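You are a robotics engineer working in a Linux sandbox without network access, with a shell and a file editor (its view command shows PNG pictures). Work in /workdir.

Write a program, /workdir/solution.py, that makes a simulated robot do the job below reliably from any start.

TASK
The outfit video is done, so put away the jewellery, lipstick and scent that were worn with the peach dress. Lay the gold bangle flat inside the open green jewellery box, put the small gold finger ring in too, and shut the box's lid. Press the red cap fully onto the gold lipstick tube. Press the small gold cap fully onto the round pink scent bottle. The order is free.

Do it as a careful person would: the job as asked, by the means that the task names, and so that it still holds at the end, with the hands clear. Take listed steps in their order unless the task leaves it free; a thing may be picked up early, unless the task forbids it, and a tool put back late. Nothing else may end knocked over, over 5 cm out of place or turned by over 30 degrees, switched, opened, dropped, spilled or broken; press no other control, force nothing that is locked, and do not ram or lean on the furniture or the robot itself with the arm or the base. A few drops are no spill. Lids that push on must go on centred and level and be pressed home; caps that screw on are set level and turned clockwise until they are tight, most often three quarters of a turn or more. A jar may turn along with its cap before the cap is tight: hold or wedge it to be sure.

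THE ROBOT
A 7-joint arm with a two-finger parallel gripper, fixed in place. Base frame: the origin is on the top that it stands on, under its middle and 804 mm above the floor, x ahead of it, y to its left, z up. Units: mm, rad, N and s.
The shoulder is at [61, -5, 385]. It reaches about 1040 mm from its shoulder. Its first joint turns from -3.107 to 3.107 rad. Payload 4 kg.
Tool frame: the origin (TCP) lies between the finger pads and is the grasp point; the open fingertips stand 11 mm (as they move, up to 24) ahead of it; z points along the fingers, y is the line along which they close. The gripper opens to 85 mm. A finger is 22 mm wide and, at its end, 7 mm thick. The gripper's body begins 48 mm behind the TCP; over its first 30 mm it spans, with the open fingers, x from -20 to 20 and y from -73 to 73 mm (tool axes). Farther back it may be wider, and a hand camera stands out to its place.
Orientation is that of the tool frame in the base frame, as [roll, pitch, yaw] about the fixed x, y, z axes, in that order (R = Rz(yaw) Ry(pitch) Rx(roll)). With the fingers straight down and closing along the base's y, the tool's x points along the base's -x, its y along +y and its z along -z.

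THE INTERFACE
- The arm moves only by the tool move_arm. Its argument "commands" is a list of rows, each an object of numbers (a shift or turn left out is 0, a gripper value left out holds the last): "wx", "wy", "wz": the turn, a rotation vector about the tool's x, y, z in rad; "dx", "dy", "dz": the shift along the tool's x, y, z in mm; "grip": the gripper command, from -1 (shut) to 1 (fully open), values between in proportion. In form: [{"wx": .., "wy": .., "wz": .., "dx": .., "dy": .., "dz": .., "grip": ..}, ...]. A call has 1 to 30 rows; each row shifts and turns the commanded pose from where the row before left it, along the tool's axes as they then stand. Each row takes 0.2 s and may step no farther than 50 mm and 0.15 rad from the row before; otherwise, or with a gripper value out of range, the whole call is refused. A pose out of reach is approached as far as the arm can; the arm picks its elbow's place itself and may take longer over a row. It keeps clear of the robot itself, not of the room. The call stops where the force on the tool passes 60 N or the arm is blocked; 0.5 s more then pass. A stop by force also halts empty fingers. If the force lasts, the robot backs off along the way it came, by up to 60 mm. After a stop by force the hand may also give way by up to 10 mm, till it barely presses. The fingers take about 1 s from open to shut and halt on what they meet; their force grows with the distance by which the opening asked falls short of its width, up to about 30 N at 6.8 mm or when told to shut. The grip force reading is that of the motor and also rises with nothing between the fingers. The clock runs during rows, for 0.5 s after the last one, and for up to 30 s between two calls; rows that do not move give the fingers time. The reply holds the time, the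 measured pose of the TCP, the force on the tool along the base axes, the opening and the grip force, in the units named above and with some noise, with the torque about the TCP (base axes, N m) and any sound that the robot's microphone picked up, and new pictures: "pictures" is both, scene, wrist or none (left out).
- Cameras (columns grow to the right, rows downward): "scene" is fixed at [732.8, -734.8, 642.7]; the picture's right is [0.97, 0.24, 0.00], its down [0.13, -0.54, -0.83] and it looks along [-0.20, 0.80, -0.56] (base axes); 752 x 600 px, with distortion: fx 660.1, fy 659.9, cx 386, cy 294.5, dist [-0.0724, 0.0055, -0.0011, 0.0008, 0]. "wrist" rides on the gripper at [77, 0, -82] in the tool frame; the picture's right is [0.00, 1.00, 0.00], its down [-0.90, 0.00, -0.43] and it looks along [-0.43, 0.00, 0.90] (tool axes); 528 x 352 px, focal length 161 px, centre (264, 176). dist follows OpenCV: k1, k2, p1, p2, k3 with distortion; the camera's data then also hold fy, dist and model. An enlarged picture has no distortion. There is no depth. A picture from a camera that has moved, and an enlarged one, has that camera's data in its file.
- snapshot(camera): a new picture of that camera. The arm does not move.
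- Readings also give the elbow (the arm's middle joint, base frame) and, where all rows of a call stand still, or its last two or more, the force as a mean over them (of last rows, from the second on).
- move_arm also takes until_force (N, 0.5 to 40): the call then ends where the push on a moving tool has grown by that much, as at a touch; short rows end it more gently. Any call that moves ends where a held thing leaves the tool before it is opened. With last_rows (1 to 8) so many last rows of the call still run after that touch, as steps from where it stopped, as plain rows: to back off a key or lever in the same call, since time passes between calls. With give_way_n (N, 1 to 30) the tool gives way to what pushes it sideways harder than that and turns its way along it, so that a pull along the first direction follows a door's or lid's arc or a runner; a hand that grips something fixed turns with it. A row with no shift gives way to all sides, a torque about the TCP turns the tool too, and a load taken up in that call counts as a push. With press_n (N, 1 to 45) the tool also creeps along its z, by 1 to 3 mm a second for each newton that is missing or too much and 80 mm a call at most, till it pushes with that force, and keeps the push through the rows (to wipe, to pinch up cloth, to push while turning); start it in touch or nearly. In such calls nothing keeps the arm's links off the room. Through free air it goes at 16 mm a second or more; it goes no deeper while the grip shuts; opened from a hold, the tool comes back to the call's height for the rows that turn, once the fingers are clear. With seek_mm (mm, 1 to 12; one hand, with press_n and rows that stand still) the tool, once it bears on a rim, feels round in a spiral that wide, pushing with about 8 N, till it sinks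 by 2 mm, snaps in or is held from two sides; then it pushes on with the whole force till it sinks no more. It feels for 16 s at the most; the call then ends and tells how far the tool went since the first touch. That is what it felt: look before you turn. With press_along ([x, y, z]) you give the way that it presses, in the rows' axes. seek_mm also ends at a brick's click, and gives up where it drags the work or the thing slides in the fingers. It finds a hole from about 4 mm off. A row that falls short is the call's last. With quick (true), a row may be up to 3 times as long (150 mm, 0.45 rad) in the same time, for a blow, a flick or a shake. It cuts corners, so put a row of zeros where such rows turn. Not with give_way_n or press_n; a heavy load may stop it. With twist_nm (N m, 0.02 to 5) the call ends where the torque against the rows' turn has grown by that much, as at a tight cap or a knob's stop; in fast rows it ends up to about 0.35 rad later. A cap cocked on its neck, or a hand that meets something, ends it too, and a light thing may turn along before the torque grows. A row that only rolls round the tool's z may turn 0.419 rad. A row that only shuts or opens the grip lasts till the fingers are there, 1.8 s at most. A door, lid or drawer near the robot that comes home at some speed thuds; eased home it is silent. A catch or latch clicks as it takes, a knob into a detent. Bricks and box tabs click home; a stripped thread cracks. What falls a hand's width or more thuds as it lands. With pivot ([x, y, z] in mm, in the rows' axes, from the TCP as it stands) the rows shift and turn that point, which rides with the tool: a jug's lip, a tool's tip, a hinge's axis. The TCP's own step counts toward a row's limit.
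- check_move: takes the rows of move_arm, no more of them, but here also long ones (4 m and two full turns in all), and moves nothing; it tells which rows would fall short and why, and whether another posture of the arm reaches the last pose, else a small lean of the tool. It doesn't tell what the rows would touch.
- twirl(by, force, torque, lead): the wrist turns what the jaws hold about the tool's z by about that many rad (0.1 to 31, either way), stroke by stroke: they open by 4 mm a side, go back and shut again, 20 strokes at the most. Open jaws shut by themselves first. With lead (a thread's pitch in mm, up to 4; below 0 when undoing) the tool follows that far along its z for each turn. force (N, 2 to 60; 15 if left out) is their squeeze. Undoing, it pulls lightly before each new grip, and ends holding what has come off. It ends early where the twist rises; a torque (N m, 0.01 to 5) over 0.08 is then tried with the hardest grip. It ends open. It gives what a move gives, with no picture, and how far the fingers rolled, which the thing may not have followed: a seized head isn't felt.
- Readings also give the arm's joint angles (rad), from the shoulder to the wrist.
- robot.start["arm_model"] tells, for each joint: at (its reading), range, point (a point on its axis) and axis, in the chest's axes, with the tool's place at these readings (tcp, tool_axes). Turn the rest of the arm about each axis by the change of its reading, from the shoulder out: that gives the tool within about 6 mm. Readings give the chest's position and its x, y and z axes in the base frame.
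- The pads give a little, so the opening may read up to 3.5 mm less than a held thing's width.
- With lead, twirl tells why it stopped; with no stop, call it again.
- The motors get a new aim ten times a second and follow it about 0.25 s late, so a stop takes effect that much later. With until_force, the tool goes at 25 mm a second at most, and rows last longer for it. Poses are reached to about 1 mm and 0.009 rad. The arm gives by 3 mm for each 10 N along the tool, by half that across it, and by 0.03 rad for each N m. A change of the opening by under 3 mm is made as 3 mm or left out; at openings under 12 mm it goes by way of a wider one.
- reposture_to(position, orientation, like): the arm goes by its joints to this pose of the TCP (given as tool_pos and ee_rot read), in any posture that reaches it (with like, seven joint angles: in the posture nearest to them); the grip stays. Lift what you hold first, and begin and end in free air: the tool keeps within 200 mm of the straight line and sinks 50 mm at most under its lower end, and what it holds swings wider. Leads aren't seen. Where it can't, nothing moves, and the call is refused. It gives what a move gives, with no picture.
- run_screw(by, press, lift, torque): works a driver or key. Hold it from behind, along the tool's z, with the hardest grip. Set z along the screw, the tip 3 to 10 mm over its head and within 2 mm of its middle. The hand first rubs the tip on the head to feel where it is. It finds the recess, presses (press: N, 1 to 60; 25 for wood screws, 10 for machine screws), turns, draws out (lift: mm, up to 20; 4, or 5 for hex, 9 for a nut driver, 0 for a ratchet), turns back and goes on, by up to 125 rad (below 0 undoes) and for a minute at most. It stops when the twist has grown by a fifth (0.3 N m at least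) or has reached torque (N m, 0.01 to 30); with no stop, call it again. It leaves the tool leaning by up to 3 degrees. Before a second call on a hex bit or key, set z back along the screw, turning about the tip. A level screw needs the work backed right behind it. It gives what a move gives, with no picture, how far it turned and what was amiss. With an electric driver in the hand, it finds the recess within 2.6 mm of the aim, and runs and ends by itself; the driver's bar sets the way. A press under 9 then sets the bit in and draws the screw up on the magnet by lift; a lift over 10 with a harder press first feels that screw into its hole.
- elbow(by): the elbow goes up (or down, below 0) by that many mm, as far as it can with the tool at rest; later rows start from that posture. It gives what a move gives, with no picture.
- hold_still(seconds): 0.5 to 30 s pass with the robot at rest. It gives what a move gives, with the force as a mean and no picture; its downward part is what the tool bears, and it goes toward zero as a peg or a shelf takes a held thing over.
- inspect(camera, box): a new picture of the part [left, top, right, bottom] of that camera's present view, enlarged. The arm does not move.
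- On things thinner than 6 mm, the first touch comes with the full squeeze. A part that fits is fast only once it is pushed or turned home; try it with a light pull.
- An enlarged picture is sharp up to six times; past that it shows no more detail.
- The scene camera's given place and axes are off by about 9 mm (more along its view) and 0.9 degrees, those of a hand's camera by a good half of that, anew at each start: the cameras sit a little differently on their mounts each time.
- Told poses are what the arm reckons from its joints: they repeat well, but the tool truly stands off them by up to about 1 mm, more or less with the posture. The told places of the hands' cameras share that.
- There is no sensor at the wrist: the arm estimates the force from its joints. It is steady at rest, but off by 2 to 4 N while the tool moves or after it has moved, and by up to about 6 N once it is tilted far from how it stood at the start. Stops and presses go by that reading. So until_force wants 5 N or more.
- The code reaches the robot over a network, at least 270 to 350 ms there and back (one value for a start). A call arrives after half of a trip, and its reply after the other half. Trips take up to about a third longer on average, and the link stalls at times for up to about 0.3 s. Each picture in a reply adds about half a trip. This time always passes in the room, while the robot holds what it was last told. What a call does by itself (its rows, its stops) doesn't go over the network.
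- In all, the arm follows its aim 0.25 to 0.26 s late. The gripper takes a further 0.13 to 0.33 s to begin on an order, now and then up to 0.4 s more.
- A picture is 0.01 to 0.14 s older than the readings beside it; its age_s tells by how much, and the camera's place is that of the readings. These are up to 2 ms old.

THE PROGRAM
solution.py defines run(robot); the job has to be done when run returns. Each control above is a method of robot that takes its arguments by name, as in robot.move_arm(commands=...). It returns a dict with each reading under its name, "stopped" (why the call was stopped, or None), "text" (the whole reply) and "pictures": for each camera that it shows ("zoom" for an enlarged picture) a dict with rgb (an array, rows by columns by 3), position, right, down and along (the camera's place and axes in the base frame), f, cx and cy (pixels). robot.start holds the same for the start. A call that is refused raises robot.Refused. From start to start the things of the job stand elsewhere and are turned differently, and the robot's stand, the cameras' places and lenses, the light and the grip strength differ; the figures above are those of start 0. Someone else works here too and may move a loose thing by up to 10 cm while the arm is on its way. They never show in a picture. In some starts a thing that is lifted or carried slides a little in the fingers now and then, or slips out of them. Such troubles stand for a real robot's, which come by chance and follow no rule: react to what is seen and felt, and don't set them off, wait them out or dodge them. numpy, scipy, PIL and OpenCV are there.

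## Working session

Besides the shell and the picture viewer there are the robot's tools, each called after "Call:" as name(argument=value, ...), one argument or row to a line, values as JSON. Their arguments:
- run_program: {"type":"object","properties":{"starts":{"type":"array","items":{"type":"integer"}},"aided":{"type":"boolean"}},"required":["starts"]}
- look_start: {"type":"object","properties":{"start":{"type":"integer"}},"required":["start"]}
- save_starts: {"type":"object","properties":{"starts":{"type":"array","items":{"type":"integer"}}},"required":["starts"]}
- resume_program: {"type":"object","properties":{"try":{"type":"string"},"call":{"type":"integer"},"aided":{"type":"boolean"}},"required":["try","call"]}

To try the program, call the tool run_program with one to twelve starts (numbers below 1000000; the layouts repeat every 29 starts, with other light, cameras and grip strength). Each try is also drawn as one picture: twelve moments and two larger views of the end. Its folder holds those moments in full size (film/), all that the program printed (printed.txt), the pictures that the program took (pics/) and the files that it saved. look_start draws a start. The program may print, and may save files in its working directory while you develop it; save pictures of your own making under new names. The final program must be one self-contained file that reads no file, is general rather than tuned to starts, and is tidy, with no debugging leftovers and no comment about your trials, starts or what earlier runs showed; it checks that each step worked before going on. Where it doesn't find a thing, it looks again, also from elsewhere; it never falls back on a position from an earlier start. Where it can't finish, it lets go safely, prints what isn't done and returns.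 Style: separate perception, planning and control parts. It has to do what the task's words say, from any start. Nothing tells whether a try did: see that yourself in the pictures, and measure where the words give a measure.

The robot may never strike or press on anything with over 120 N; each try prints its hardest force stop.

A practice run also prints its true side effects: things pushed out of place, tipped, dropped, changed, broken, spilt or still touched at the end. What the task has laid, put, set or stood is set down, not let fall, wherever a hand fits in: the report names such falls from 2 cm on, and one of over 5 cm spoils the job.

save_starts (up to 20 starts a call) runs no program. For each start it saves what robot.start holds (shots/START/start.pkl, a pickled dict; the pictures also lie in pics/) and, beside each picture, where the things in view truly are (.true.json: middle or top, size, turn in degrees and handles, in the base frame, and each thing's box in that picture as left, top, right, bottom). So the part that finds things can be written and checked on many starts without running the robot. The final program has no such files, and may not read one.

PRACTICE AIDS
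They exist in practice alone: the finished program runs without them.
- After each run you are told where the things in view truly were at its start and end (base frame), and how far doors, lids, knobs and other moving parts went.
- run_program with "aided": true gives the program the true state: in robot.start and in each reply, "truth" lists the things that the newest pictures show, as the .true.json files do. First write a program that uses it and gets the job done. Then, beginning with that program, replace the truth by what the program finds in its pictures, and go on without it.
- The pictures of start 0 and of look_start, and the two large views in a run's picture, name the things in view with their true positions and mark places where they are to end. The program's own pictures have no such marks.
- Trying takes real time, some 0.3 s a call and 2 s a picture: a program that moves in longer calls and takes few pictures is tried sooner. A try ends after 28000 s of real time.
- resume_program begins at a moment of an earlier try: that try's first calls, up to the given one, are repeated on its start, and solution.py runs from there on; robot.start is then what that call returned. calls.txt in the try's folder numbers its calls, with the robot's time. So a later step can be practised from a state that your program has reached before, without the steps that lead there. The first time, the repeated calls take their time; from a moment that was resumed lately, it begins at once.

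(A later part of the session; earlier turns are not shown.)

```bash
cd /workdir && cat src/e_planning.py
```

```text
# ======================================================================================
# Planning
# ======================================================================================

SHOULDER = np.array([60.0, 0.0, 385.0])
UPPER_ARM, FOREARM, WRIST_TO_TCP = 420.8, 314.4, 309.5
STAND = [(ORIGIN, np.array([-135.0, -140.0, -10.0]), np.array([130.0, 265.0, 102.0])),
         (ORIGIN, np.array([-70.0, -70.0, 0.0]), np.array([125.0, 70.0, 450.0])),
         (ORIGIN, np.array([-115.0, 135.0, 0.0]), np.array([-15.0, 235.0, 1200.0]))]
CLUTTER_HEIGHT = 80.0     # what else lies about on the table is taken to be lower than this
SPINS = np.radians(np.arange(0, 360, 15))


def attitude(heading, tilt=0.0):
    """Fingers down with the camera toward `heading`, then leaned so that they point that way by `tilt`."""
    return turn(UP * heading) @ turn([0, -tilt, 0]) @ np.diag([1.0, -1.0, -1.0])


def heading_of(R):
    return np.arctan2(R[0, 1], -R[1, 1])


def azimuth(point):
    return np.arctan2(point[1] - SHOULDER[1], point[0] - SHOULDER[0])


def table_place(distance, angle, z):
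    """The place at a distance and an azimuth from the arm's upright axis."""
    return SHOULDER * [1, 1, 0] + distance * bearing(angle) + UP * z


def wrist_of(pose):
    return pose.p - WRIST_TO_TCP * pose.R[:, 2]


def twist_of(pose):
    """How far the hand is turned from having its camera on the side away from the robot."""
    return wrap(heading_of(pose.R) - azimuth(wrist_of(pose)))


def stretch(pose):
    """How near the arm is to its limits of reach at a pose: 0 when at ease, infinite beyond them."""
    wrist = wrist_of(pose)
    span, out = np.linalg.norm(wrist - SHOULDER), flat_distance(wrist, SHOULDER)
    if not 260 < span < 722 or out < 200:
        return np.inf
    slope = np.arctan2(wrist[2] - SHOULDER[2], out) - np.arccos((FOREARM ** 2 + span ** 2 - UPPER_ARM ** 2) / (2 * FOREARM * span))
    along, under = (pose.R[:, 2] @ (bearing(azimuth(wrist)) * np.cos(a) + UP * np.sin(a)) for a in (slope, slope - np.pi / 2))
    if along < np.cos(1.9):
        return np.inf
    # A wrist that straightens may flip over, and then has less room to turn.
    return (max(0, span - 660) / 45) ** 2 + (max(0, 300 - span) / 30) ** 2 + 2.5 * max(0, 0.45 - under)


def strain(pose):
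    """The cost of working at a pose."""
    twist = abs(twist_of(pose))
    return stretch(pose) + 0.15 * twist ** 2 + 4 * max(0, twist - 2.55) if twist < 2.88 else np.inf


class Room:
    """What the hand has to keep clear of: the table, blocks that stand for things, and unknown clutter.

    It also keeps the hand from the poses in `failures`, so that a second try goes another way.
    """

    def __init__(self, table, blocks, clutter=(), failures=()):
        self.table, self.failures = table, failures
        self.blocks = [(frame @ level((low + high) / 2), (high - low) / 2) for frame, low, high in blocks]
        self.clutter = cKDTree(clutter) if len(clutter) else None

    @classmethod
    def among(cls, table, things, clutter=(), failures=()):
        return cls(table, STAND + [part for thing in things for part in thing.blocks()], clutter, failures)

    def gaps(self, points):
        """For each of a stack of point sets its distance from the nearest block, up to 30."""
        cloud = points.reshape(-1, 3)
        low, high, gaps = cloud.min(0), cloud.max(0), np.full(len(cloud), 30.0)
        for frame, half in self.blocks:
            extent = np.abs(frame.R) @ half + 30
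            if np.all((frame.p + extent > low) & (frame.p - extent < high)):
                near = np.flatnonzero(cloud[:, 2] < frame.p[2] + extent[2])
                beyond = np.abs(frame.local(cloud[near])) - half
                x, y, z = beyond.T
                outside = np.sqrt(np.maximum(x, 0) ** 2 + np.maximum(y, 0) ** 2 + np.maximum(z, 0) ** 2)
                gaps[near] = np.minimum(gaps[near], outside)
        return gaps.reshape(points.shape[:-1]).min(-1)

    def risk(self, poses, body, wanted=14.0):
        """The cost of bringing the body to these poses; infinite if it would touch something."""
        first = poses[0].apply(body)
        if first[:, 2].min() < self.table - 1.5 or self.gaps(first) < 1.0:
            return np.inf
        gap = self.gaps(np.array([pose.apply(body) for pose in poses])).min()
        if gap < 1.0:
            return np.inf
        low = first[first[:, 2] < self.table + CLUTTER_HEIGHT]
        crowding = 0.0
        if self.clutter is not None and len(low):
            crowding = np.mean(np.clip(1 - self.clutter.query(low[:, :2])[0] / 25, 0, 1) ** 2)
        headroom = first[body[:, 2] < -50, 2].min() - self.table
        repeats = sum(max(0, 1 - np.linalg.norm(failure.p - poses[0].p) / 100 - angle_between(failure.R, poses[0].R) / 0.6)
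                      for failure in self.failures)
        return 4 * max(0, 1 - gap / wanted) ** 2 + 4 * max(0, 1 - headroom / 35) ** 2 + 8 * crowding + repeats


def cheapest(options, surcharge):
    """Of (cost, option) pairs the one whose cost and surcharge are least: (total, option)."""
    best = (np.inf, None)
    for cost, option in sorted(options, key=lambda pair: pair[0]):
        if cost >= best[0]:
            break
        total = cost + surcharge(option)
        if total < best[0]:
            best = (total, option)
    return best


def between(start, goal, step):
    """Poses along the straight way from one pose to another, without the first."""
    swing = Rotation.from_matrix(goal.R @ start.R.T).as_rotvec()
    count = max(1, int(np.ceil(max(np.linalg.norm(goal.p - start.p) / step, np.linalg.norm(swing) / 0.13))))
    return [Pose(start.p + share * (goal.p - start.p), turn(share * swing) @ start.R)
            for share in np.arange(1, count + 1) / count]


def sweep(start, twist, goal, way, turning, leaning):
    """Poses that take the hand round the robot by the places in `way`; `turning` and `leaning` time its turns."""
    def lean(pose):
        return attitude(heading_of(pose.R)).T @ pose.R

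    def heading(pose, twist):
        return twist + wrap(azimuth(wrist_of(pose)) - azimuth(pose.p))

    stops = [start.p, *way, goal.p]
    marks = np.cumsum([0] + [flat_distance(a, b) + 1 for a, b in zip(stops, stops[1:])])
    distances, angles = [flat_distance(stop, SHOULDER) for stop in stops], [azimuth(stop) for stop in stops]
    first, last = heading(start, twist), heading(goal, twist_of(goal))
    swing = Rotation.from_matrix(lean(start).T @ lean(goal)).as_rotvec()
    count = int(np.hypot(marks[-1], goal.p[2] - start.p[2]) / 30 + (abs(last - first) + np.linalg.norm(swing)) / 0.13) + 1
    poses = []
    for share in np.arange(1, count + 1) / count:
        distance, angle = (np.interp(share * marks[-1], marks, values) for values in (distances, angles))
        turned, leaned = (np.interp(share, timing, (0, 1)) for timing in (turning, leaning))
        R = attitude(angle + first + turned * (last - first)) @ lean(start) @ turn(leaned * swing)
        poses.append(Pose(table_place(distance, angle, start.p[2] + share * (goal.p[2] - start.p[2])), R))
    return poses


def outside(box, points):
    """How far each point lies beside the box, seen from above."""
    return np.linalg.norm(np.maximum(np.abs(box.pose.local(points)[..., :2]) - BOX_HALF, 0), axis=-1)


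def ways_round(box, start, goal, room):
    """(cost, places passed) of the best ways round the box; they stay among the things, so over the table."""
    among = cv2.convexHull(np.float32([start, goal, *(frame.p for frame, _ in room.blocks)])[:, :2].copy())
    ways = [[]]
    for margin in (45, 80, 120):
        corners = box.pose.apply(np.array([(1, 1, 0), (1, -1, 0), (-1, -1, 0), (-1, 1, 0)]) * [*BOX_HALF + margin, 0])
        ways += [[corners[(first + step * k) % 4] for k in range(count)]
                 for first in range(4) for step, count in ((1, 1), (1, 2), (-1, 2))]
    options = []
    for way in ways:
        stops = [start, *way, goal]
        if not way or outside(box, np.linspace(stops[:-1], stops[1:], 12)).min() > 0:
            extra = sum(map(flat_distance, stops, stops[1:])) - flat_distance(start, goal)
            astray = max(-cv2.pointPolygonTest(among, stop[:2].tolist(), True) for stop in stops)
            options.append((extra / 200 + max(0, astray - 40) / 30, way))
    return sorted(options, key=lambda pair: pair[0])[:7]


def plan_route(start, twist, goal, body, room, shun=None):
    """A way up from `start`, across above the clutter, and down to `goal`, as low as is safe: (cost, poses).

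    It goes round the box `shun` rather than over it, so that nothing can fall into that from a height.
    """
    def raised(pose, height, slanted):
        rise = max(0.0, room.table + height - pose.apply(body)[:, 2].min())
        return pose.shifted(rise * (pose.R[:, 2] / min(pose.R[2, 2], -0.5) if slanted else UP))

    def build(height, slanted, *manner):
        top, far = raised(start, height, slanted), raised(goal, height, slanted)
        return between(start, top, 15), sweep(top, twist, far, *manner), between(far, goal, 15)

    def surcharge(option):
        up, across, down = build(*option)
        effort = max(stretch(pose) for pose in across + down) + min(max(stretch(pose) for pose in up), 3.0)
        if effort == np.inf:
            return np.inf
        points = np.array([pose.apply(body) for pose in up + across + down])
        gaps = room.gaps(points)
        if gaps.min() < min(1.0, ends[0] - 0.5):
            return np.inf
        sag = max(0.0, room.table + CLUTTER_HEIGHT - points[len(up):len(up) + len(across), :, 2].min())
        wanted = np.concatenate([np.full(len(up), ends[0]), np.full(len(across), 20), np.full(len(down), ends[1])])
        cost = 0.2 * effort + sag / 5 + np.max(np.minimum(wanted, 20) - gaps).clip(0) / 3
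        if shun:
            margins = outside(shun, points[:, body[:, 2] > 15].mean(1))
            cost += max(0, min(30, margins[0], margins[-1]) - margins.min()) / 4
        return cost

    ends = room.gaps(np.array([start.apply(body), goal.apply(body)]))
    ways = ways_round(shun, start.p, goal.p, room) if shun else [(0, [])]
    timings = [(0, 1), (0, 0.4), (0.6, 1)]
    options = [(extra + rise / 80 + 0.2 * slanted + 0.15 * (turning != (0, 1)) + 0.15 * (leaning != (0, 1)),
                (CLUTTER_HEIGHT + 6 + rise, slanted, way, turning, leaning))
               for rise, slanted, (extra, way), turning, leaning
               in itertools.product((0, 30, 65, 110, 160), (False, True), ways, timings, timings)]
    cost, option = cheapest(options, surcharge)
    if option is None:
        return cost, None
    up, across, down = build(*option)
    return cost, [up[-1], *across, down[-1]]


def plan_views(point, distance, shifts, seat, body, room, like=None, slant=0.38, avoid=()):
    """Poses, `shifts` apart sideways, from which the hand camera sees a point past the fingers.

    They keep to the orientation `like`, or else look at about `slant` from the vertical; and they keep
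    the camera away from the places in `avoid`.
    """
    sight = turn([0, -0.2, 0]) @ UP
    attitudes = [attitude(azimuth(point) + spin, tilt) for spin in SPINS[::2] for tilt in np.radians(np.arange(-30, 61, 10))]
    options = []
    for R in attitudes + ([] if like is None else [like]):
        ray = R @ sight
        for extra in (0, 30, 60, 100):
            eye = point - (distance + extra) * ray
            poses = [Pose(eye + shift * R[:, 1] - R @ seat.p, R) for shift in shifts]
            off = abs(np.arccos(-ray[2]) - slant) * 3 + 0.5 * abs(twist_of(poses[0])) if like is None else angle_between(R, like) * 3
            stale = sum(max(0, 4 - np.linalg.norm(eye - place) / 40) for place in avoid)
            options.append((max(map(strain, poses)) + off + stale + extra / 60, poses))

    def surcharge(poses):
        if min(pose.apply(body)[:, 2].min() for pose in poses) < room.table + CLUTTER_HEIGHT + 5:
            return np.inf
        lines = np.array([np.linspace(point + UP * 25, pose.apply(seat.p), 40) for pose in poses])
        return room.risk(poses, body, 30) + max(0, 15 - room.gaps(lines).min()) / 4

    _, poses = cheapest(options, surcharge)
    if poses is None:
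        raise Setback("there is no place to look from")
    return poses


def calibration_poses(point, seat, room):
    """Poses that show a point to the hand camera from many sides and in many parts of its picture."""
    poses = []
    for twist, tilt, seen_at in [(-1.7, 0, (10, 0, 200)), (-1.7, 0, (40, 0, 330)), (0, 0, (40, 0, 330)),
                                 (1.7, 0, (40, 0, 330)), (1.7, 0, (10, 0, 200)), (0, 0, (10, 0, 190)),
                                 (0, 0, (110, 90, 200)), (0, 0, (110, -90, 200)), (0, 0.45, (0, 0, 220)),
                                 (0, -0.25, (110, 0, 190)), (-0.9, 0.3, (60, 0, 230)), (0.9, 0.3, (60, 0, 230))]:
        R = attitude(azimuth(point) + twist, tilt)
        for rise in (0, 50):
            pose = Pose(point - R @ seen_at + UP * rise, R)
            line = np.linspace(point + UP * 25, pose.apply(seat.p), 40)
            if strain(pose) + room.risk([pose], hand_points(30), 30) < 4 and room.gaps(line) > 10:
                poses.append(pose)
                break
    return poses


@dataclass(frozen=True)
class Hold:
    """How a thing is gripped."""
    width: float          # between the pads
    opening: float        # to go round the thing
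    height: float         # of the pads' lowest corner above the thing's foot
    sides: tuple          # how far beside the thing's middle the grip may lie
    tilts: tuple          # in degrees
    tilt_cost: float


HOLDS = {BANGLE: Hold(5.6, 22, 0.2, (-32.2, 32.2), (0, 8, -8, 16, -16, 24, 32), 10.0),
         RING: Hold(24.4, 38, 0.2, (0,), (0, 8, -8, 16, -16, 24, 32), 15.0),
         RED_CAP: Hold(19.2, 35, 13.0, (0,), tuple(range(-20, 71, 5)), 1.5),
         GOLD_CAP: Hold(21.0, 37, 5.0, (0,), tuple(range(-20, 71, 5)), 1.5)}


def grips_for(name):
    """(cost, pose of the tool in the thing's frame) for each way to hold a thing."""
    hold, grips = HOLDS[name], []
    for tilt, side in itertools.product(np.radians(hold.tilts), hold.sides):
        R, lean = attitude(0, tilt), 1 if tilt >= 0 else -1
        corner = np.array([-lean * PAD_HALF, 0, fingertip(hold.width)])
        # A leaning pad reaches low only near its corner, so the thing is taken nearer to that.
        ahead = PAD_HALF * np.cos(2 * tilt) if name in SOCKETS else max(4, PAD_HALF - 30 * abs(np.sin(tilt)))
        grips.append((hold.tilt_cost * abs(tilt), Pose(np.array([-lean * ahead, side, hold.height]) - R @ corner, R)))
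    return grips


@dataclass(frozen=True)
class Visit:
    """A pose at which the hand works, and the one above it from which it comes and to which it returns."""
    pose: Pose
    hover: Pose

    def shifted(self, by):
        return Visit(self.pose.shifted(by), self.hover.shifted(by))

    def shaft(self):
        """Poses on the way out, and on past the hover."""
        return [self.pose.shifted(share * (self.hover.p - self.pose.p)) for share in (0, 0.2, 0.4, 0.6, 0.8, 1, 1.4, 1.8)]


def plan_visit(spots, grip, body, room, rise, slanted=False, entry=None):
    """The best Visit that has the tool at `grip` on a round thing at one of the (cost, pose) spots: (cost, visit).

    The hand leaves straight up or, if `slanted`, also along its fingers. It is best if the hand can also
    stand at the offset `entry` from the hover.
    """
    options = []
    for (cost, spot), spun in itertools.product(spots, [level(np.zeros(3), spin) @ grip for spin in SPINS]):
        pose = spot @ spun
        if pose.R[2, 2] < -0.25:
            for extra, way in [(0, UP), (0.1, -pose.R[:, 2])][:1 + slanted]:
                visit = Visit(pose, pose.shifted(way * rise))
                effort = max(strain(pose), strain(visit.hover)) + 5 * abs(pose.R[2, 1])
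                entering = 0 if entry is None else 0.5 * min(strain(visit.hover.shifted(entry)), 4)
                options.append((cost + extra + effort + entering, visit))
    return cheapest(options, lambda visit: room.risk(visit.shaft(), body))


def carried_body(name, grip):
    """Points of the hand, opened enough to let go, and of the thing that it holds at `grip`."""
    return np.vstack([hand_points(release_opening(name)), grip.local(Thing(name, ORIGIN).points()[::3])])


def release_opening(name):
    return max(15, round(HOLDS[name].width + 8))


def plan_placing(name, grip, origin, spots, room):
    """The best Visit that puts a thing, held at `grip` and brought from `origin`, at one of the spots: (cost, visit)."""
    if name in SOCKETS:
        return plan_visit(spots, grip, carried_body(name, grip), room, 22 + SOCKETS[name].rim - SOCKETS[name].home)
    spot = spots[0][1]
    entry = 140 * np.sign(spot.local(origin)[1]) * spot.R[:, 1]
    return plan_visit(spots, grip, carried_body(name, grip), room, BOX_HEIGHT - BOX_FLOOR + 4, entry=entry)


def plan_transfer(thing, room, spots, room_at_spots):
    """The Visits that pick a thing up and, in the same grip, put it at one of the spots; None if there are none."""
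    visits = {}

    def surcharge(grip):
        body = hand_points(HOLDS[thing.name].opening)
        cost, pick = plan_visit([(0, thing.pose)], grip, body, room, thing.height + 15, slanted=True)
        more, put = plan_placing(thing.name, grip, thing.middle, spots, room_at_spots) if pick else (0, None)
        visits[id(grip)] = pick, put
        return cost + more

    _, grip = cheapest(grips_for(thing.name), surcharge)
    return grip and visits[id(grip)]


def plan_pushing(cap, room):
    """The Visit at which the shut fingertips bear on the top of a cap."""
    visits = []
    for tilt in np.radians(np.arange(0, 61, 10)):
        R = attitude(0, tilt)
        grip = Pose(UP * cap.height - R @ [-PAD_HALF * (tilt > 0), 0, fingertip(0)], R)
        cost, visit = plan_visit([(0, cap.pose)], grip, hand_points(0), room, 20)
        visits.append((cost + 3 * tilt, visit))
    _, visit = min(visits, key=lambda pair: pair[0])
    if visit is None:
        raise Setback(f"the hand cannot get onto the {cap.name}")
    return visit


def gate_offsets(hover, body, box):
    """Level shifts that take the fingertips and what they hold from over the box to beside it, away from the lid."""
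    tips = hover.apply(body[body[:, 2] > 15])
    ways = [box.pose.R @ bearing(angle) for angle in np.radians(np.arange(80, 281, 20))]
    return [way * next(d for d in range(0, 400, 5) if outside(box, tips + d * way).min() > 12) for way in ways]


def plan_lookout(hover, offsets, start, wish, body, room):
    """A pose at one of the offsets from a hover, from which the hand can come in; `wish` gives a pose's further cost."""
    def surcharge(pose):
        cost = room.risk([pose, pose.shifted(UP * 30)], body) + room.risk(between(pose, hover, 10), body, 4)
        return cost + wish(pose) if cost < np.inf else cost

    poses = [hover.shifted(offset) for offset in offsets]
    options = [(strain(pose) + (flat_distance(pose.p, hover.p) + flat_distance(pose.p, start.p)) / 200, pose) for pose in poses]
    return cheapest(options, surcharge)[1] or hover


def plan_righting(cap, room, spots, steps=3):
    """The next move that brings a fallen cap toward standing on its mouth: (cost, (pick, put)).

    One grip turns it by a quarter at the most, or only takes it to where the arm has the room for that.
    """
    hold = HOLDS[cap.name]
    body, fingers = hand_points(hold.opening), hand_points(round(hold.width))

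    def visit(pose):
        return Visit(pose, pose.shifted(UP * 35))

    def effort(pose):
        return max(strain(pose), strain(visit(pose).hover))

    def moves(tilt):
        """The pick at this lean, and the ways to put the cap down again."""
        picks = []
        for heading in headings:
            R = attitude(heading, tilt)
            pose = Pose(cap.middle - R[:, 2] * (fingertip(hold.width) - 5), R)
            pose = pose.shifted(UP * max(0, room.table + 1.5 - pose.apply(fingers)[:, 2].min()))
            picks.append((effort(pose) + 0.5 * abs(tilt), pose))
        cost, pick = cheapest(picks, lambda pose: room.risk(visit(pose).shaft(), body))
        if pick is None:
            return
        held = replace(cap, pose=pick.inverse() @ cap.pose)
        for lean, spot, heading in itertools.product((tilt - np.pi / 2, tilt, tilt + np.pi / 2), spots, SPINS[::2]):
            R = attitude(heading, lean)
            upward = round((R @ held.axis)[2])
            if -0.6 < lean < 1.1 and upward >= max(cap.axis[2] - 0.1, 2 - steps):
                pose = Pose(spot - R @ held.middle, R)
                lowest = pose.apply(np.vstack([fingers, held.points()]))[:, 2].min()
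                pose = pose.shifted(UP * (room.table - lowest))
                way = flat_distance(spot, cap.middle) / 200
                yield cost + effort(pose) + way + 4 * (1 - upward), (pick, pose, replace(cap, pose=pose @ held.pose))

    def surcharge(move):
        _, put, laid = move
        cost = room.risk(visit(put).shaft(), body)
        if laid.axis[2] < 0.7 and cost < np.inf:
            cost += plan_righting(laid, room, [laid.middle], 1 - round(laid.axis[2]))[0] / 2
        return cost

    # A cap that is as long as it is wide can also be taken by its ends.
    quarters = (0, 1, 2, 3) if abs(cap.height - hold.width) < 2 else (0, 2)
    headings = SPINS if abs(cap.axis[2]) > 0.7 else np.arctan2(cap.axis[1], cap.axis[0]) + np.pi / 2 * np.array(quarters)
    options = [move for tilt in np.radians((-33, 0, 20, 40, 57)) for move in moves(tilt)]
    cost, move = cheapest(options, surcharge)
    return cost, move and (visit(move[0]), visit(move[1]))


def floor_spots(box, other=None):
    """(cost, pose) of places on the box's floor; best in the middle, or round or within the `other` hoop."""
    if other is None:
        options = [(abs(x) / 40 + abs(y) / 25, x, y) for x in (-4, 0) for y in range(-21, 22, 7)]
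    else:
        centre = np.clip(box.pose.local(other.middle)[:2], (-8, -20), (4, 20))
        options = [(np.hypot(x, y) / 4, *(centre + (x, y))) for x in (-8, -4, 0) for y in (-8, -4, 0, 4, 8)]
    return [(cost, box.pose @ level((x, y, BOX_FLOOR))) for cost, x, y in options]


def lies_in(thing, box):
    """Whether a hoop lies flat on the box's floor."""
    points = box.pose.local(thing.points())
    return bool(np.all(np.abs(points[:, :2]) < BOX_INNER_HALF + 2) and points[:, 2].max() < BOX_FLOOR + 13)


def plan_closing(box, room):
    """Poses that take the lid from open to shut by its knob; the first is the one above the knob."""
    head = KNOB + UP * 10.5
    lids = [replace(box, lid=angle).lid_pose for angle in np.linspace(box.lid, 0, 21)]
    slab = Room(0, [(ORIGIN, *box.blocks()[-2][1:])])

    def path(side, first, last, offset):
        upright = box.pose.R @ attitude(0 if side > 0 else np.pi)
        pinch = np.array([-side * offset, 0, fingertip(KNOB_WIDTH) - 5])
        leans = [turn(box.pose.R[:, 1] * lean) @ upright for lean in np.linspace(first, last, len(lids))]
        return [Pose(lid.apply(head) - R @ pinch, R) for lid, R in zip(lids, leans)]

    def surcharge(poses):
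        fingers = np.array([lid.local(pose.apply(hand_points(KNOB_WIDTH))) for lid, pose in zip(lids, poses)])
        gap = slab.gaps(fingers).min()
        return np.inf if gap < 0.5 else max(0, 2.5 - gap) + room.risk(poses[::2], hand_points(KNOB_WIDTH + 16))

    options = []
    for side, first, last, offset in itertools.product((1, -1), (0.45, 0.3, 0.15, 0.07, 0), (0, -0.15, -0.3, 0.15), (5, 7)):
        poses = path(side, min(first, box.lid), last, offset)
        options.append((max(map(strain, poses[::4])) + 2 * abs(last) - first + 0.3 * (side < 0) + offset / 5, poses))
    _, poses = cheapest(options, surcharge)
    if poses is None:
        raise Setback("the hand cannot follow the lid")
    return [poses[0].shifted(-45 * poses[0].R[:, 2]), *poses]
```

```bash
cd /workdir && cat src/g_job.py; cat dev/debug.py
```

```text
# ======================================================================================
# The job
# ======================================================================================

ATTEMPTS = 10
HARMLESS_FALL = 25.0
LID_SHUT = 0.03           # the largest angle that is measured on a shut lid
CAP_GAP = 2.5             # the largest gap that is measured under a cap that is home
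SEARCH_PLACES = [(520, -0.1), (400, 0.7), (760, -0.3), (330, 1.4), (780, 0.4), (300, -0.2), (620, 1.0)]


class Job:
    """Knows where the things are and what the hand holds, and does the steps."""

    def __init__(self, robot):
        self.arm = Arm(robot)
        self.cameras = Cameras(robot)
        self.table = 0.0
        self.things = {}          # those that the hand camera has confirmed
        self.hints = {}           # where the scene camera suggests them
        self.clutter = {}         # round each thing
        self.fallen = {}          # how far each thing fell that has not been set down since
        self.vacated = []         # things as they lay where they were taken from
        self.failures = []        # poses of the tool at the setbacks of the present step
        self.lids = (LID_OPEN,)   # the angles at which the lid may be
        self.held = None          # the thing in the hand, in the hand camera's frame
        self.held_look = None     # the same as the pictures show it, in the tool frame

    # ---- what is known ----

    def others(self, *names):
        return [thing for name, thing in self.things.items() if name not in names]

    def room(self, *without):
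        clutter = np.vstack([np.empty((0, 2)), *self.clutter.values()])
        return Room.among(self.table, self.others(*without), clutter, self.failures)

    def room_at(self, base, name):
        """The room for putting a thing on `base`; hoops in the box are too low to be in the way."""
        return self.room(name, *(HOOPS if base == BOX else [base]))

    @property
    def grip(self):
        """The tool's pose in the frame of the held thing."""
        return (self.cameras.seat @ self.held.pose).inverse()

    def load(self, tool):
        """The held thing, with the tool at a pose."""
        return replace(self.held, pose=tool @ self.grip.inverse())

    @property
    def body(self):
        return carried_body(self.held.name, self.grip) if self.held else hand_points(round(self.arm.opening))

    @property
    def hand_screens(self):
        """What the hand and its load hide from the hand camera, in the tool frame."""
        return hand_screens(round(self.arm.opening)) + (self.load(ORIGIN).screens() if self.held else [])

    def guesses(self, name):
        known, box = self.things.get(name), self.things.get(BOX)
        if name in self.fallen:
            return fallen_guesses(name, self.table, box if box and (not known or outside(box, known.middle) < 120) else None)
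        return guesses_for(name, self.table, self.lids)

    def spots(self, name):
        """The places, as (cost, pose), at which a thing may end."""
        if name in SOCKETS:
            return [(0, self.things[SOCKETS[name].base].pose.shifted(UP * SOCKETS[name].home))]
        box = self.things[BOX]
        return floor_spots(box, next((hoop for hoop in self.others(name) if hoop.name in HOOPS and lies_in(hoop, box)), None))

    # ---- moving and looking ----

    def route(self, goal, *without):
        shun = self.things.get(BOX) if self.held and self.held.name in HOOPS else None
        return plan_route(self.arm.pose, self.arm.twist, goal, self.body, self.room(*without), shun)

    def travel(self, goal, *without):
        _, poses = self.route(goal, *without)
        if poses is None:
            self.failures.append(goal)
            raise Setback("there is no clear way for the hand")
        self.arm.go(poses)

    def views_of(self, thing, distance, shifts, **wishes):
        point = thing.pose.apply(UP * (60 if thing.name == BOX else thing.height * 0.7))
        room = self.room() if thing.name == BOX else self.room(thing.name)
        return plan_views(point, distance, shifts, self.cameras.seat, self.body, room, **wishes)

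    def close_up(self, thing, margin):
        points = thing.points()
        middle = (points.min(0) + points.max(0)) / 2
        return self.cameras.close_up(self.arm.pose, middle, np.linalg.norm(points - middle, axis=1).max() + margin)

    def examine(self, name, view, allowed=within_reach):
        """Look closely at a view's candidates for a thing, and note the first that proves to be it."""
        others = self.others(name)
        for candidate in candidates(view, self.guesses(name), others, allowed):
            close = self.close_up(candidate, 15)
            if name in self.fallen:
                thing = interpret([close], candidate.middle, self.guesses(name), others)
            else:
                thing = confirm([close], candidate, others, 6, 2)
            if thing:
                self.things[name] = thing
                self.clutter[name] = clutter_in(view, self.table, self.things.values(), self.arm.pose.apply(self.body))
                return close
        return None

    def look_round(self, hint, sides):
        """Look for a thing near a place, from up to so many sides."""
        tried = []
        for _ in range(sides):
            self.travel(self.views_of(hint, 420 if hint.name == BOX else 330, [0], avoid=tried)[0])
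            view = self.close_up(hint, 130)
            tried.append(view.pose.p)
            close = self.examine(hint.name, view, lambda point, margin: flat_distance(point, hint.middle) < 170 + margin)
            if close:
                return close
        return None

    def search(self, name):
        """A close view of a thing: where it was, where the scene camera shows it, or else anywhere on the table."""
        hints = [self.things[name]] if name in self.things else self.hints.pop(name, [])[:1]
        close = hints and self.look_round(hints[0], 3 if name in self.fallen else 2)
        if not close:
            self.things.pop(name, None)
            for hint in candidates(self.cameras.overview("scene"), self.guesses(name), [])[:2]:
                close = close or self.look_round(hint, 2)
        for distance, angle in SEARCH_PLACES:
            if not close:
                self.travel(self.views_of(Thing(RING, level(table_place(distance, angle, self.table))), 400, [0])[0])
                close = self.examine(name, self.cameras.overview("wrist"))
        if not close:
            raise Setback(f"the {name} is not to be seen")
        return close

    def locate(self, name):
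        """Find a thing; if it has fallen, also tell from several sides how it lies."""
        views = [self.search(name)]
        if name in self.fallen:
            thing = self.things[name]
            for _ in range(2):
                self.travel(self.views_of(thing, 200, [0], slant=0.6, avoid=[view.pose.p for view in views])[0])
                views.append(self.close_up(thing, 20))
            self.things[name] = interpret(views[1:], thing.middle, self.guesses(name), self.others(name)) or thing
        return self.things[name]

    def views_from_two_sides(self, thing, like):
        """Close views of a thing from two places near the orientation `like`."""
        views = []
        for pose in self.views_of(thing, 270 if thing.name == BOX else 185, [-35, 35], like=like):
            self.travel(pose)
            views.append(self.close_up(thing, 12))
        return views

    def measure(self, name, like):
        """Place a thing exactly, with the hand near the orientation `like`."""
        thing = confirm(self.views_from_two_sides(self.things[name], like), self.things[name], self.others(name), 8, 3)
        if not thing:
            raise Setback(f"the {name} is not where it was")
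        self.things[name] = thing
        return thing

    def check_unmoved(self, thing, tolerance):
        screens = [self.arm.pose.apply(screen) for screen in self.hand_screens] + screens_of(self.others(thing.name))
        if not is_unmoved(self.close_up(thing, 10), thing, screens, tolerance):
            raise Setback(f"the {thing.name} is not where it was")

    def calibrate(self):
        """Measure how the hand camera sits and how high the table is, by viewing one thing from all round."""
        plans = [(name, calibration_poses(self.things[name].middle, self.cameras.seat, self.room()))
                 for name in (RING, BANGLE, GOLD_CAP, RED_CAP) if name in self.things]
        for name, poses in sorted(plans, key=lambda plan: -len(plan[1])):
            thing, sightings = self.things[name], []
            for pose in poses:
                self.travel(pose)
                view = self.close_up(thing, 28)
                seen = confirm([view], thing, [], 28, 15)
                if seen:
                    sightings.append((view, view.project(seen.middle)))
            if len(sightings) >= 6:
                mount, middle, misses = solve_mount(sightings, thing.middle)
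                if np.sum(misses < 0.6) >= max(6, 0.7 * len(misses)):
                    self.cameras.mount, self.table = mount, middle[2] - thing.height / 2
                    return
        raise Setback("the hand camera could not be calibrated")

    def get_bearings(self):
        self.hints = survey(self.cameras.overview("scene"), self.table)
        self.arm.grip(30)
        views = {}
        for name in SHAPES:
            try:
                views[name] = self.search(name)
            except Setback as setback:
                print(f"Looking round: {setback}.")
        self.calibrate()
        for name, view in views.items():
            old, true_view = self.things[name], view.placed(view.pose @ self.cameras.mount)
            place = true_view.at_height(view.project(old.middle), self.table + old.height / 2)
            self.things[name] = old.shifted(place - old.middle)

    # ---- handling ----

    def is_holding(self):
        return self.arm.opening > HOLDS[self.held.name].width - 3.8

    def check_grip(self):
        """Make sure that the thing is still held, and allow for any slide between the fingers."""
        if not self.is_holding():
            raise Setback(f"the {self.held.name} is not in the hand")
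        seat, thing = self.cameras.seat, self.load(ORIGIN)
        view = self.close_up(self.load(self.arm.pose), 10)
        near = view.placed(seat)
        if self.held_look is None:
            thing = fit([near], thing, (0, 2), 3).thing
        result = fit([near], self.held_look or thing, (2, 1, 2, 0.01, 0.03, 0.01), 4)
        if self.held_look is None:
            self.held_look = result.thing
        elif result.support > 0.5 and outline_shift(near, result.thing, self.held_look) > 0.8:
            thing = replace(thing, pose=result.thing.pose @ self.held_look.pose.inverse() @ thing.pose)
            self.held_look = result.thing
        self.held = replace(thing, pose=seat.inverse() @ thing.pose)
        return view

    def take(self, thing, visit):
        """Pick a thing up by a Visit planned for it; gives the Visit as it was made."""
        name, hold = thing.name, HOLDS[thing.name]
        self.arm.grip(hold.opening)
        measured = self.measure(name, visit.pose.R)
        visit = visit.shifted(measured.middle - thing.middle)
        self.travel(visit.hover, name)
        self.arm.settle(visit.hover, 1.0)
        self.check_unmoved(measured, 2.5)
        # A hoop is so thin that the fingertips have to rest on what it lies on.
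        touched = self.arm.feel(visit.pose.shifted(UP * -4 * (name in HOOPS)))
        if touched and self.arm.pose.p[2] > visit.pose.p[2] + 2.5:
            self.arm.go([visit.hover], 20)
            raise Setback(f"the fingers met something above the {name}")
        if name in SOCKETS:
            self.arm.settle(visit.pose, 1.0, 2)
        self.arm.grip(0)
        if abs(self.arm.opening - hold.width) > 3.8:
            self.arm.grip(hold.opening)
            self.arm.go([visit.hover], 20)
            raise Setback(f"the fingers did not close on the {name}")
        camera = self.close_up(measured, 10).pose
        self.held, self.held_look = replace(measured, pose=camera.inverse() @ measured.pose), None
        self.vacated.append(self.things.pop(name))
        self.check_grip()
        self.arm.go([visit.hover], 20)
        return visit

    def set_down(self, visit):
        """From the hover, lower the held thing until it is borne; let go and draw back."""
        self.arm.settle(visit.hover, 1.0)
        self.arm.feel(visit.pose.shifted(UP * -12))
        if not self.is_holding():
            raise Setback(f"the {self.held.name} slipped out")
        self.arm.rise(1.0)
        self.let_go()
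        self.arm.go([visit.hover], 20)

    def let_go(self):
        """Open the fingers; how the thing lies is unsure until it has been looked at."""
        name = self.held.name
        self.things[name], self.held, self.fallen[name] = self.load(self.arm.pose), None, 0.0
        self.arm.grip(release_opening(name))

    def put_back(self):
        """Set the held thing down where it was taken from."""
        self.check_grip()
        _, visit = plan_visit([(0, self.vacated[-1].pose)], self.grip, self.body, self.room(), 30)
        if visit is None:
            raise Setback(f"the {self.held.name} cannot be put back")
        self.travel(visit.hover)
        self.set_down(visit)

    def transfer(self, name, base):
        visits = plan_transfer(self.things[name], self.room(name), self.spots(name), self.room_at(base, name))
        if visits is None:
            raise Setback(f"the hand cannot take the {name} as it lies")
        return visits

    def bring(self, name, base):
        """Take a thing that has been located and hold it over its place on `base`; gives the Visit there."""
        self.locate(base)
        self.measure(base, self.transfer(name, base)[1].pose.R)
        self.take(self.things[name], self.transfer(name, base)[0])
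        target, room = self.things[base], self.room_at(base, name)
        _, visit = plan_placing(name, self.grip, self.arm.pose.p, self.spots(name), room)
        if visit is None:
            raise Setback(f"the {name} cannot be put in its place with this grip")

        def wish(pose):
            shown = shown_share(self.cameras.prospect(ORIGIN), self.hand_screens, pose.local(target.landmark()))
            return 3 * max(0, 0.7 - shown) + self.route(pose)[0]

        offsets = gate_offsets(visit.hover, self.body, target) if base == BOX else [45 * bearing(a) for a in SPINS[::3]]
        self.travel(plan_lookout(visit.hover, offsets, self.arm.pose, wish, self.body, room))
        self.check_unmoved(target, 5 if base == BOX else 2)
        self.check_grip()
        self.arm.go([visit.hover], 15)
        return visit

    def stand_up(self, name):
        """Turn a fallen cap, grip by grip, until it stands on its mouth."""
        for _ in range(5):
            cap = self.locate(name)
            if cap.axis[2] > 0.7:
                del self.fallen[name]
                return
            spots = [cap.middle] * bool(cap.middle[2] < self.table + 30)
            spots += [thing.middle for thing in self.vacated if thing.middle[2] < self.table + 25]
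            _, visits = plan_righting(cap, self.room(name), spots)
            if visits is None:
                raise Setback(f"the hand cannot take the {name} as it lies")
            self.take(cap, visits[0])
            self.travel(visits[1].hover)
            self.set_down(visits[1])
        raise Setback(f"the {name} does not stand upright")

    def lay_again(self, hoop):
        """Lift a hoop that has fallen into the box and set it down properly, if the fingers fit round it."""
        room = self.room(hoop.name)
        visits = plan_transfer(hoop, room, [(0, hoop.pose)], room)
        if visits:
            self.set_down(self.take(hoop, visits[0]))

    def push_home(self, cap):
        """Press a cap that sits loosely on its place, from above with the shut fingers."""
        self.arm.grip(0)
        visit = plan_pushing(cap, self.room(cap.name, SOCKETS[cap.name].base))
        self.travel(visit.hover)
        self.arm.settle(visit.hover, 1.0)
        self.check_unmoved(cap, 3)
        self.arm.go([visit.pose.shifted(UP * 4)], 5)
        self.arm.press(visit.pose, np.inf, visit.pose.p[2] - self.gap_under(cap))
        self.arm.go([visit.hover], 20)

    def gap_under(self, cap):
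        """How far a cap stands above its home."""
        socket = SOCKETS[cap.name]
        return cap.pose.p[2] - self.things[socket.base].pose.p[2] - socket.home

    # ---- the steps ----

    def stow(self, name):
        """Lay the bangle or the ring in the box."""
        hoop = self.locate(name)
        if BOX not in self.things or not lies_in(hoop, self.things[BOX]):
            self.set_down(self.bring(name, BOX))
        elif self.fallen.get(name, 0) > HARMLESS_FALL:
            self.lay_again(hoop)
        box = self.things[BOX]
        self.things[name] = Thing(name, level([*self.things[name].middle[:2], box.pose.p[2] + BOX_FLOOR]))
        if not lies_in(self.measure(name, self.arm.pose.R), box):
            raise Setback(f"the {name} does not lie flat in the box")
        self.fallen.pop(name, None)

    def shut_lid(self):
        """Ease the lid down by its knob."""
        box = self.locate(BOX)
        if box.lid > LID_SHUT:
            self.arm.grip(KNOB_WIDTH + 16)
            box = self.measure(BOX, plan_closing(box, self.room(BOX, *HOOPS))[0].R)
            above, first, *arc = plan_closing(box, self.room(BOX, *HOOPS))
            self.travel(above)
            self.arm.settle(above, 1.0, 3)
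            self.check_unmoved(box, 5)
            self.lids = (LID_OPEN, 0.0)
            if self.arm.feel(first):
                raise Setback("the fingers met the lid")
            self.arm.settle(first, 1.0, 2)
            self.arm.grip(0)
            if abs(self.arm.opening - KNOB_WIDTH) > 4.5:
                self.arm.grip(KNOB_WIDTH + 16)
                raise Setback("the fingers did not close on the knob")
            self.arm.follow(arc[:-1], 5)
            self.arm.feel(arc[-1].shifted(UP * -6), 1.0)
            self.things[BOX], short = replace(box, lid=0.0), self.arm.pose.p[2] - arc[-1].p[2]
            self.arm.grip(KNOB_WIDTH + 16)
            self.arm.rise(50)
            if short > 6:
                raise Setback("the lid did not come right down")
        if self.measure(BOX, self.arm.pose.R).lid > LID_SHUT:
            raise Setback("the lid is not shut")

    def put_on(self, name):
        """Take a cap, guide it onto its place and press; tells whether it snapped."""
        socket = SOCKETS[name]
        if name in self.fallen:
            self.stand_up(name)
        else:
            self.locate(name)
        visit = self.bring(name, socket.base)
        mouth = self.check_grip().pose.apply(self.held.pose.p)
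        home = self.arm.pose.shifted(self.things[socket.base].pose.apply(UP * socket.home) - mouth)
        rim = home.p[2] + socket.rim - socket.home
        for offset in [(0, 0), (0.7, 0), (-0.7, 0), (0, 0.7), (0, -0.7), (1.5, 0), (-1.5, 0)]:
            line = home.shifted(turn(UP * heading_of(home.R)) @ [*offset, 0])
            self.arm.settle(line.shifted(UP * (rim + 4 - line.p[2])), 0.35)
            outcome = self.arm.press(line, rim, home.p[2])
            if not self.is_holding():
                raise Setback(f"the {name} slipped out")
            if outcome != "rim":
                self.let_go()
                self.arm.rise(45)
                return outcome == "home"
            self.arm.rise(8)
        self.arm.go([visit.hover], 20)
        raise Setback(f"the {name} catches on the rim")

    def seated(self, name):
        """The cap, measured, if it sits on the thing that it belongs to; else None."""
        socket = SOCKETS[name]
        cap, base = self.things.get(name), self.things.get(socket.base)
        if not cap or not base or flat_distance(cap.middle, base.middle) > 15:
            return None
        views = self.views_from_two_sides(cap, attitude(heading_of(self.arm.pose.R), 0.5))
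        guesses = [Thing(name, base.pose.shifted(UP * height)) for height in np.arange(socket.home, socket.rim + 12, 4)]
        best = max((fit(views, guess, (1, 1, 3), 2.5) for guess in guesses), key=lambda result: result.support)
        if best.support < 0.55:
            return None
        self.things[name] = best.thing
        return best.thing

    def cap(self, name):
        """Press a cap fully onto the thing that it belongs to."""
        snapped = False
        cap = self.seated(name)
        if not cap:
            snapped = self.put_on(name)
            cap = self.seated(name)
        if cap and (not snapped or self.gap_under(cap) > CAP_GAP):
            self.push_home(cap)
            cap = self.seated(name)
        if not cap or self.gap_under(cap) > CAP_GAP:
            raise Setback(f"the {name} is not on")

    def withdraw(self):
        """Note a thing that has slipped out, put back one that is still held, and get the hand clear."""
        if self.held and not self.is_holding():
            name, place = self.held.name, self.load(self.arm.pose).pose.p
            self.things[name], self.held = Thing(name, level([*place[:2], self.table])), None
            self.fallen[name] = place[2] - self.table
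        if self.held:
            self.put_back()
        self.arm.rise(max(0, self.table + CLUTTER_HEIGHT - self.arm.pose.apply(self.body)[:, 2].min()))
        self.arm.unwind()

    def attempt(self, step, *arguments):
        """Do a step, retrying after setbacks; tells whether it got done."""
        self.failures = []
        for _ in range(ATTEMPTS):
            try:
                self.withdraw()
                step(*arguments)
                return True
            except Setback as setback:
                print(f"Setback: {setback}.")
                self.failures.append(self.arm.pose)
        return False


def run(robot):
    job = Job(robot)
    job.attempt(job.get_bearings)
    done = {"the bangle is not in the box": job.attempt(job.stow, BANGLE),
            "the ring is not in the box": job.attempt(job.stow, RING)}
    done |= {"the lid is not shut": all(done.values()) and job.attempt(job.shut_lid),
             "the lipstick is not capped": job.attempt(job.cap, RED_CAP),
             "the scent is not capped": job.attempt(job.cap, GOLD_CAP),
             "the hand is not clear": job.attempt(job.withdraw)}
    left = [what for what, succeeded in done.items() if not succeeded]
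    print("Not done: " + "; ".join(left) + "." if left else "All done.")


# ---------------- dev only ----------------
import time as _time, traceback as _tb, pickle as _pk
_T0=_time.process_time()
_STATE={'n':0,'truth':{}}
_TN={BANGLE:'bangle',RING:'ring',BOX:'jewellery box',LIPSTICK:'red lipstick',RED_CAP:'red lipstick cap',BOTTLE:'rose scent bottle',GOLD_CAP:'rose scent cap'}
_LOG=open('log.txt','w')
def _log(*a): _LOG.write(' '.join(str(x) for x in a)+'\n'); _LOG.flush()
np.set_printoptions(precision=2,suppress=True,linewidth=200)
class _Spy:
    def __init__(s,r): s.r=r; s.start=r.start; s.Refused=r.Refused
    def __getattr__(s,k):
        f=getattr(s.r,k)
        def g(**kw):
            r=f(**kw); _STATE['n']+=1
            for t in r.get('truth') or []:
                if 'centre' in t and t['name'] in _TN.values():
                    o=_STATE['truth'].get(t['name'])
                    if o and not (_STATE.get('job') and _STATE['job'].held and _TN[_STATE['job'].held.name]==t['name']) and (np.linalg.norm(np.subtract(o[0]['centre'],t['centre']))>2.5 or abs(o[0].get('tilt',0)-t.get('tilt',0))>3): _log('   #%d TRUTH'%_STATE['n'],t['name'],o[0]['centre'],'(#%d)'%o[1],'->',t['centre'],'tilt',t.get('tilt'))
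                    _STATE['truth'][t['name']]=(t,_STATE['n'])
            job=_STATE.get('job')
            if job and job.held and 'tool_pos' in r:
                e=_STATE['truth'].get(_TN[job.held.name])
                if e and e[1]==_STATE['n']:
                    rel=tool_pose(r).local(e[0]['centre']); o=_STATE.get('rel')
                    if o is None or o[0]!=len(job.vacated) or np.linalg.norm(rel-o[1])>1.8: _log('   #%d REL'%_STATE['n'],job.held.name,rel,'believed',job.load(ORIGIN).middle,'tilt',e[0].get('tilt'),'' if o is None or o[0]!=len(job.vacated) else 'SLID'); _STATE['rel']=(len(job.vacated),rel)
            if k in('move_arm','elbow','reposture_to','hold_still'):
                c=kw.get('commands',[{}]); _log('   #%d'%_STATE['n'],'t',r['time'],'rows',len(c) if k=='move_arm' else k,'g=%.2f'%c[0]['grip'] if 'grip' in c[0] else '', 'F' if 'until_force' in kw else '',r['tool_pos'],r['ee_rot'],'f',r['ft_force'],'w',r['grip_width'],'q',np.round(r['joint angles'],1),r.get('heard') or '',(r['stopped'] or '')[:200])
            return r
        return g
def _err(t):
    e=_STATE['truth'].get(_TN[t.name])
    if not e or e[1]<_STATE['n']-1: return ''
    c=np.array(e[0]['centre']); m=t.pose.apply(UP*25) if t.name==BOX else t.middle
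    return 'ERR %s tilt %s'%(m-c,e[0].get('tilt'))
def _overlay(view,t,tag,screens=()):
    im=view.rgb.copy(); o=trace(view,t,2.5,screens)
    if o:
        px=view.project(t.points()); pts=px[o.ends[:,0]]*(1-o.along[:,None])+px[o.ends[:,1]]*o.along[:,None]
        for p,s in zip(pts[::2],o.seen[::2]): cv2.circle(im,tuple(np.round(p*16).astype(int).tolist()),8,(0,255,0) if s else (0,0,255),-1,cv2.LINE_AA,4)
    cv2.imwrite('o%03d_%s.jpg'%(_STATE['n'],tag.replace(' ','')),im[:,:,::-1])
_fit=fit
def fit(views,thing,*a,**k):
    r=_fit(views,thing,*a,**k); inhand=np.linalg.norm(views[-1].pose.p)<130
    _log('   #%d fit'%_STATE['n'],thing.name,len(views),'sup %.2f'%r.support,r.thing.pose.p,'moved',r.thing.middle-thing.middle,'rot',np.degrees(Rotation.from_matrix(r.thing.pose.R@thing.pose.R.T).as_rotvec()),'lid %.1f'%np.degrees(r.thing.lid) if thing.name==BOX else '','INHAND' if inhand else _err(r.thing))
    _overlay(views[-1],r.thing,thing.name,a[2] if len(a)>2 else ()); return r
_interpret=interpret
def interpret(views,*a):
    global fit
    f=fit; fit=_fit
    try: t=_interpret(views,*a)
    finally: fit=f
    _pk.dump(([(v.rgb,v.pose.p,v.pose.R,v.f,v.centre) for v in views],a[0],a[1][0].name,[(g.pose.p,g.pose.R) for g in a[1]],[(g.name,g.pose.p,g.pose.R,g.lid) for g in a[2]],_STATE['truth'].get(_TN[a[1][0].name])),open('i%03d.pkl'%_STATE['n'],'wb'))
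    _log('   #%d interpret'%_STATE['n'],t and (t.middle,'axis',t.axis,_err(t)))
    if t: _overlay(views[-1],t,'i'+t.name)
    return t
_detect=detect
def detect(view,colours,guesses,*a,**k):
    r=_detect(view,colours,guesses,*a,**k); _log('   #%d detect'%_STATE['n'],guesses[0].name,[(round(s,2),t.middle.round().tolist()) for s,t in r]); return r
_sm=solve_mount
def solve_mount(*a):
    r=_sm(*a); _log('mount',r[0].p,np.degrees(Rotation.from_matrix(r[0].R).as_rotvec()),r[1],r[2]); return r
def _wrap(cls,name):
    f=getattr(cls,name)
    def g(self,*a,**k):
        if isinstance(self,Job): _STATE['job']=self
        _log('>',name,*[x for x in a if isinstance(x,str)],'#%d cpu %.0f'%(_STATE['n'],_time.process_time()-_T0))
        try: r=f(self,*a,**k)
        except Setback as e: _log('<',name,'SETBACK',e); raise
        if isinstance(r,str): _log('<',name,r)
        return r
    setattr(cls,name,g)
for _n in ['locate','search','measure','calibrate','take','set_down','stow','shut_lid','cap','stand_up','put_back','put_on','seated','push_home','lay_again','check_unmoved','bring']: _wrap(Job,_n)
_wrap(Arm,'press')
def _wrapf(name):
    f=globals()[name]
    def g(*a,**k):
        r=f(*a,**k); vs=(r or ()) if name=='plan_transfer' else (r[1] or ())
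        for v in vs if len(a)<4 or name=='plan_transfer' else (): _log('   plan',name,v.pose.p,'twist %.2f tilt %.0f span %.0f'%(twist_of(v.pose),np.degrees(np.arccos(min(1,-v.pose.R[2,2]))),np.linalg.norm(wrist_of(v.pose)-SHOULDER)),'cost %.2f'%r[0] if name!='plan_transfer' else '')
        return r
    globals()[name]=g
_wrapf('plan_transfer'); _wrapf('plan_righting')
_run=run
def run(robot):
    try: _run(_Spy(robot))
    except Exception: _log(_tb.format_exc()); print(_tb.format_exc()[-600:])
    _log('END #%d cpu %.0f'%(_STATE['n'],_time.process_time()-_T0))
```

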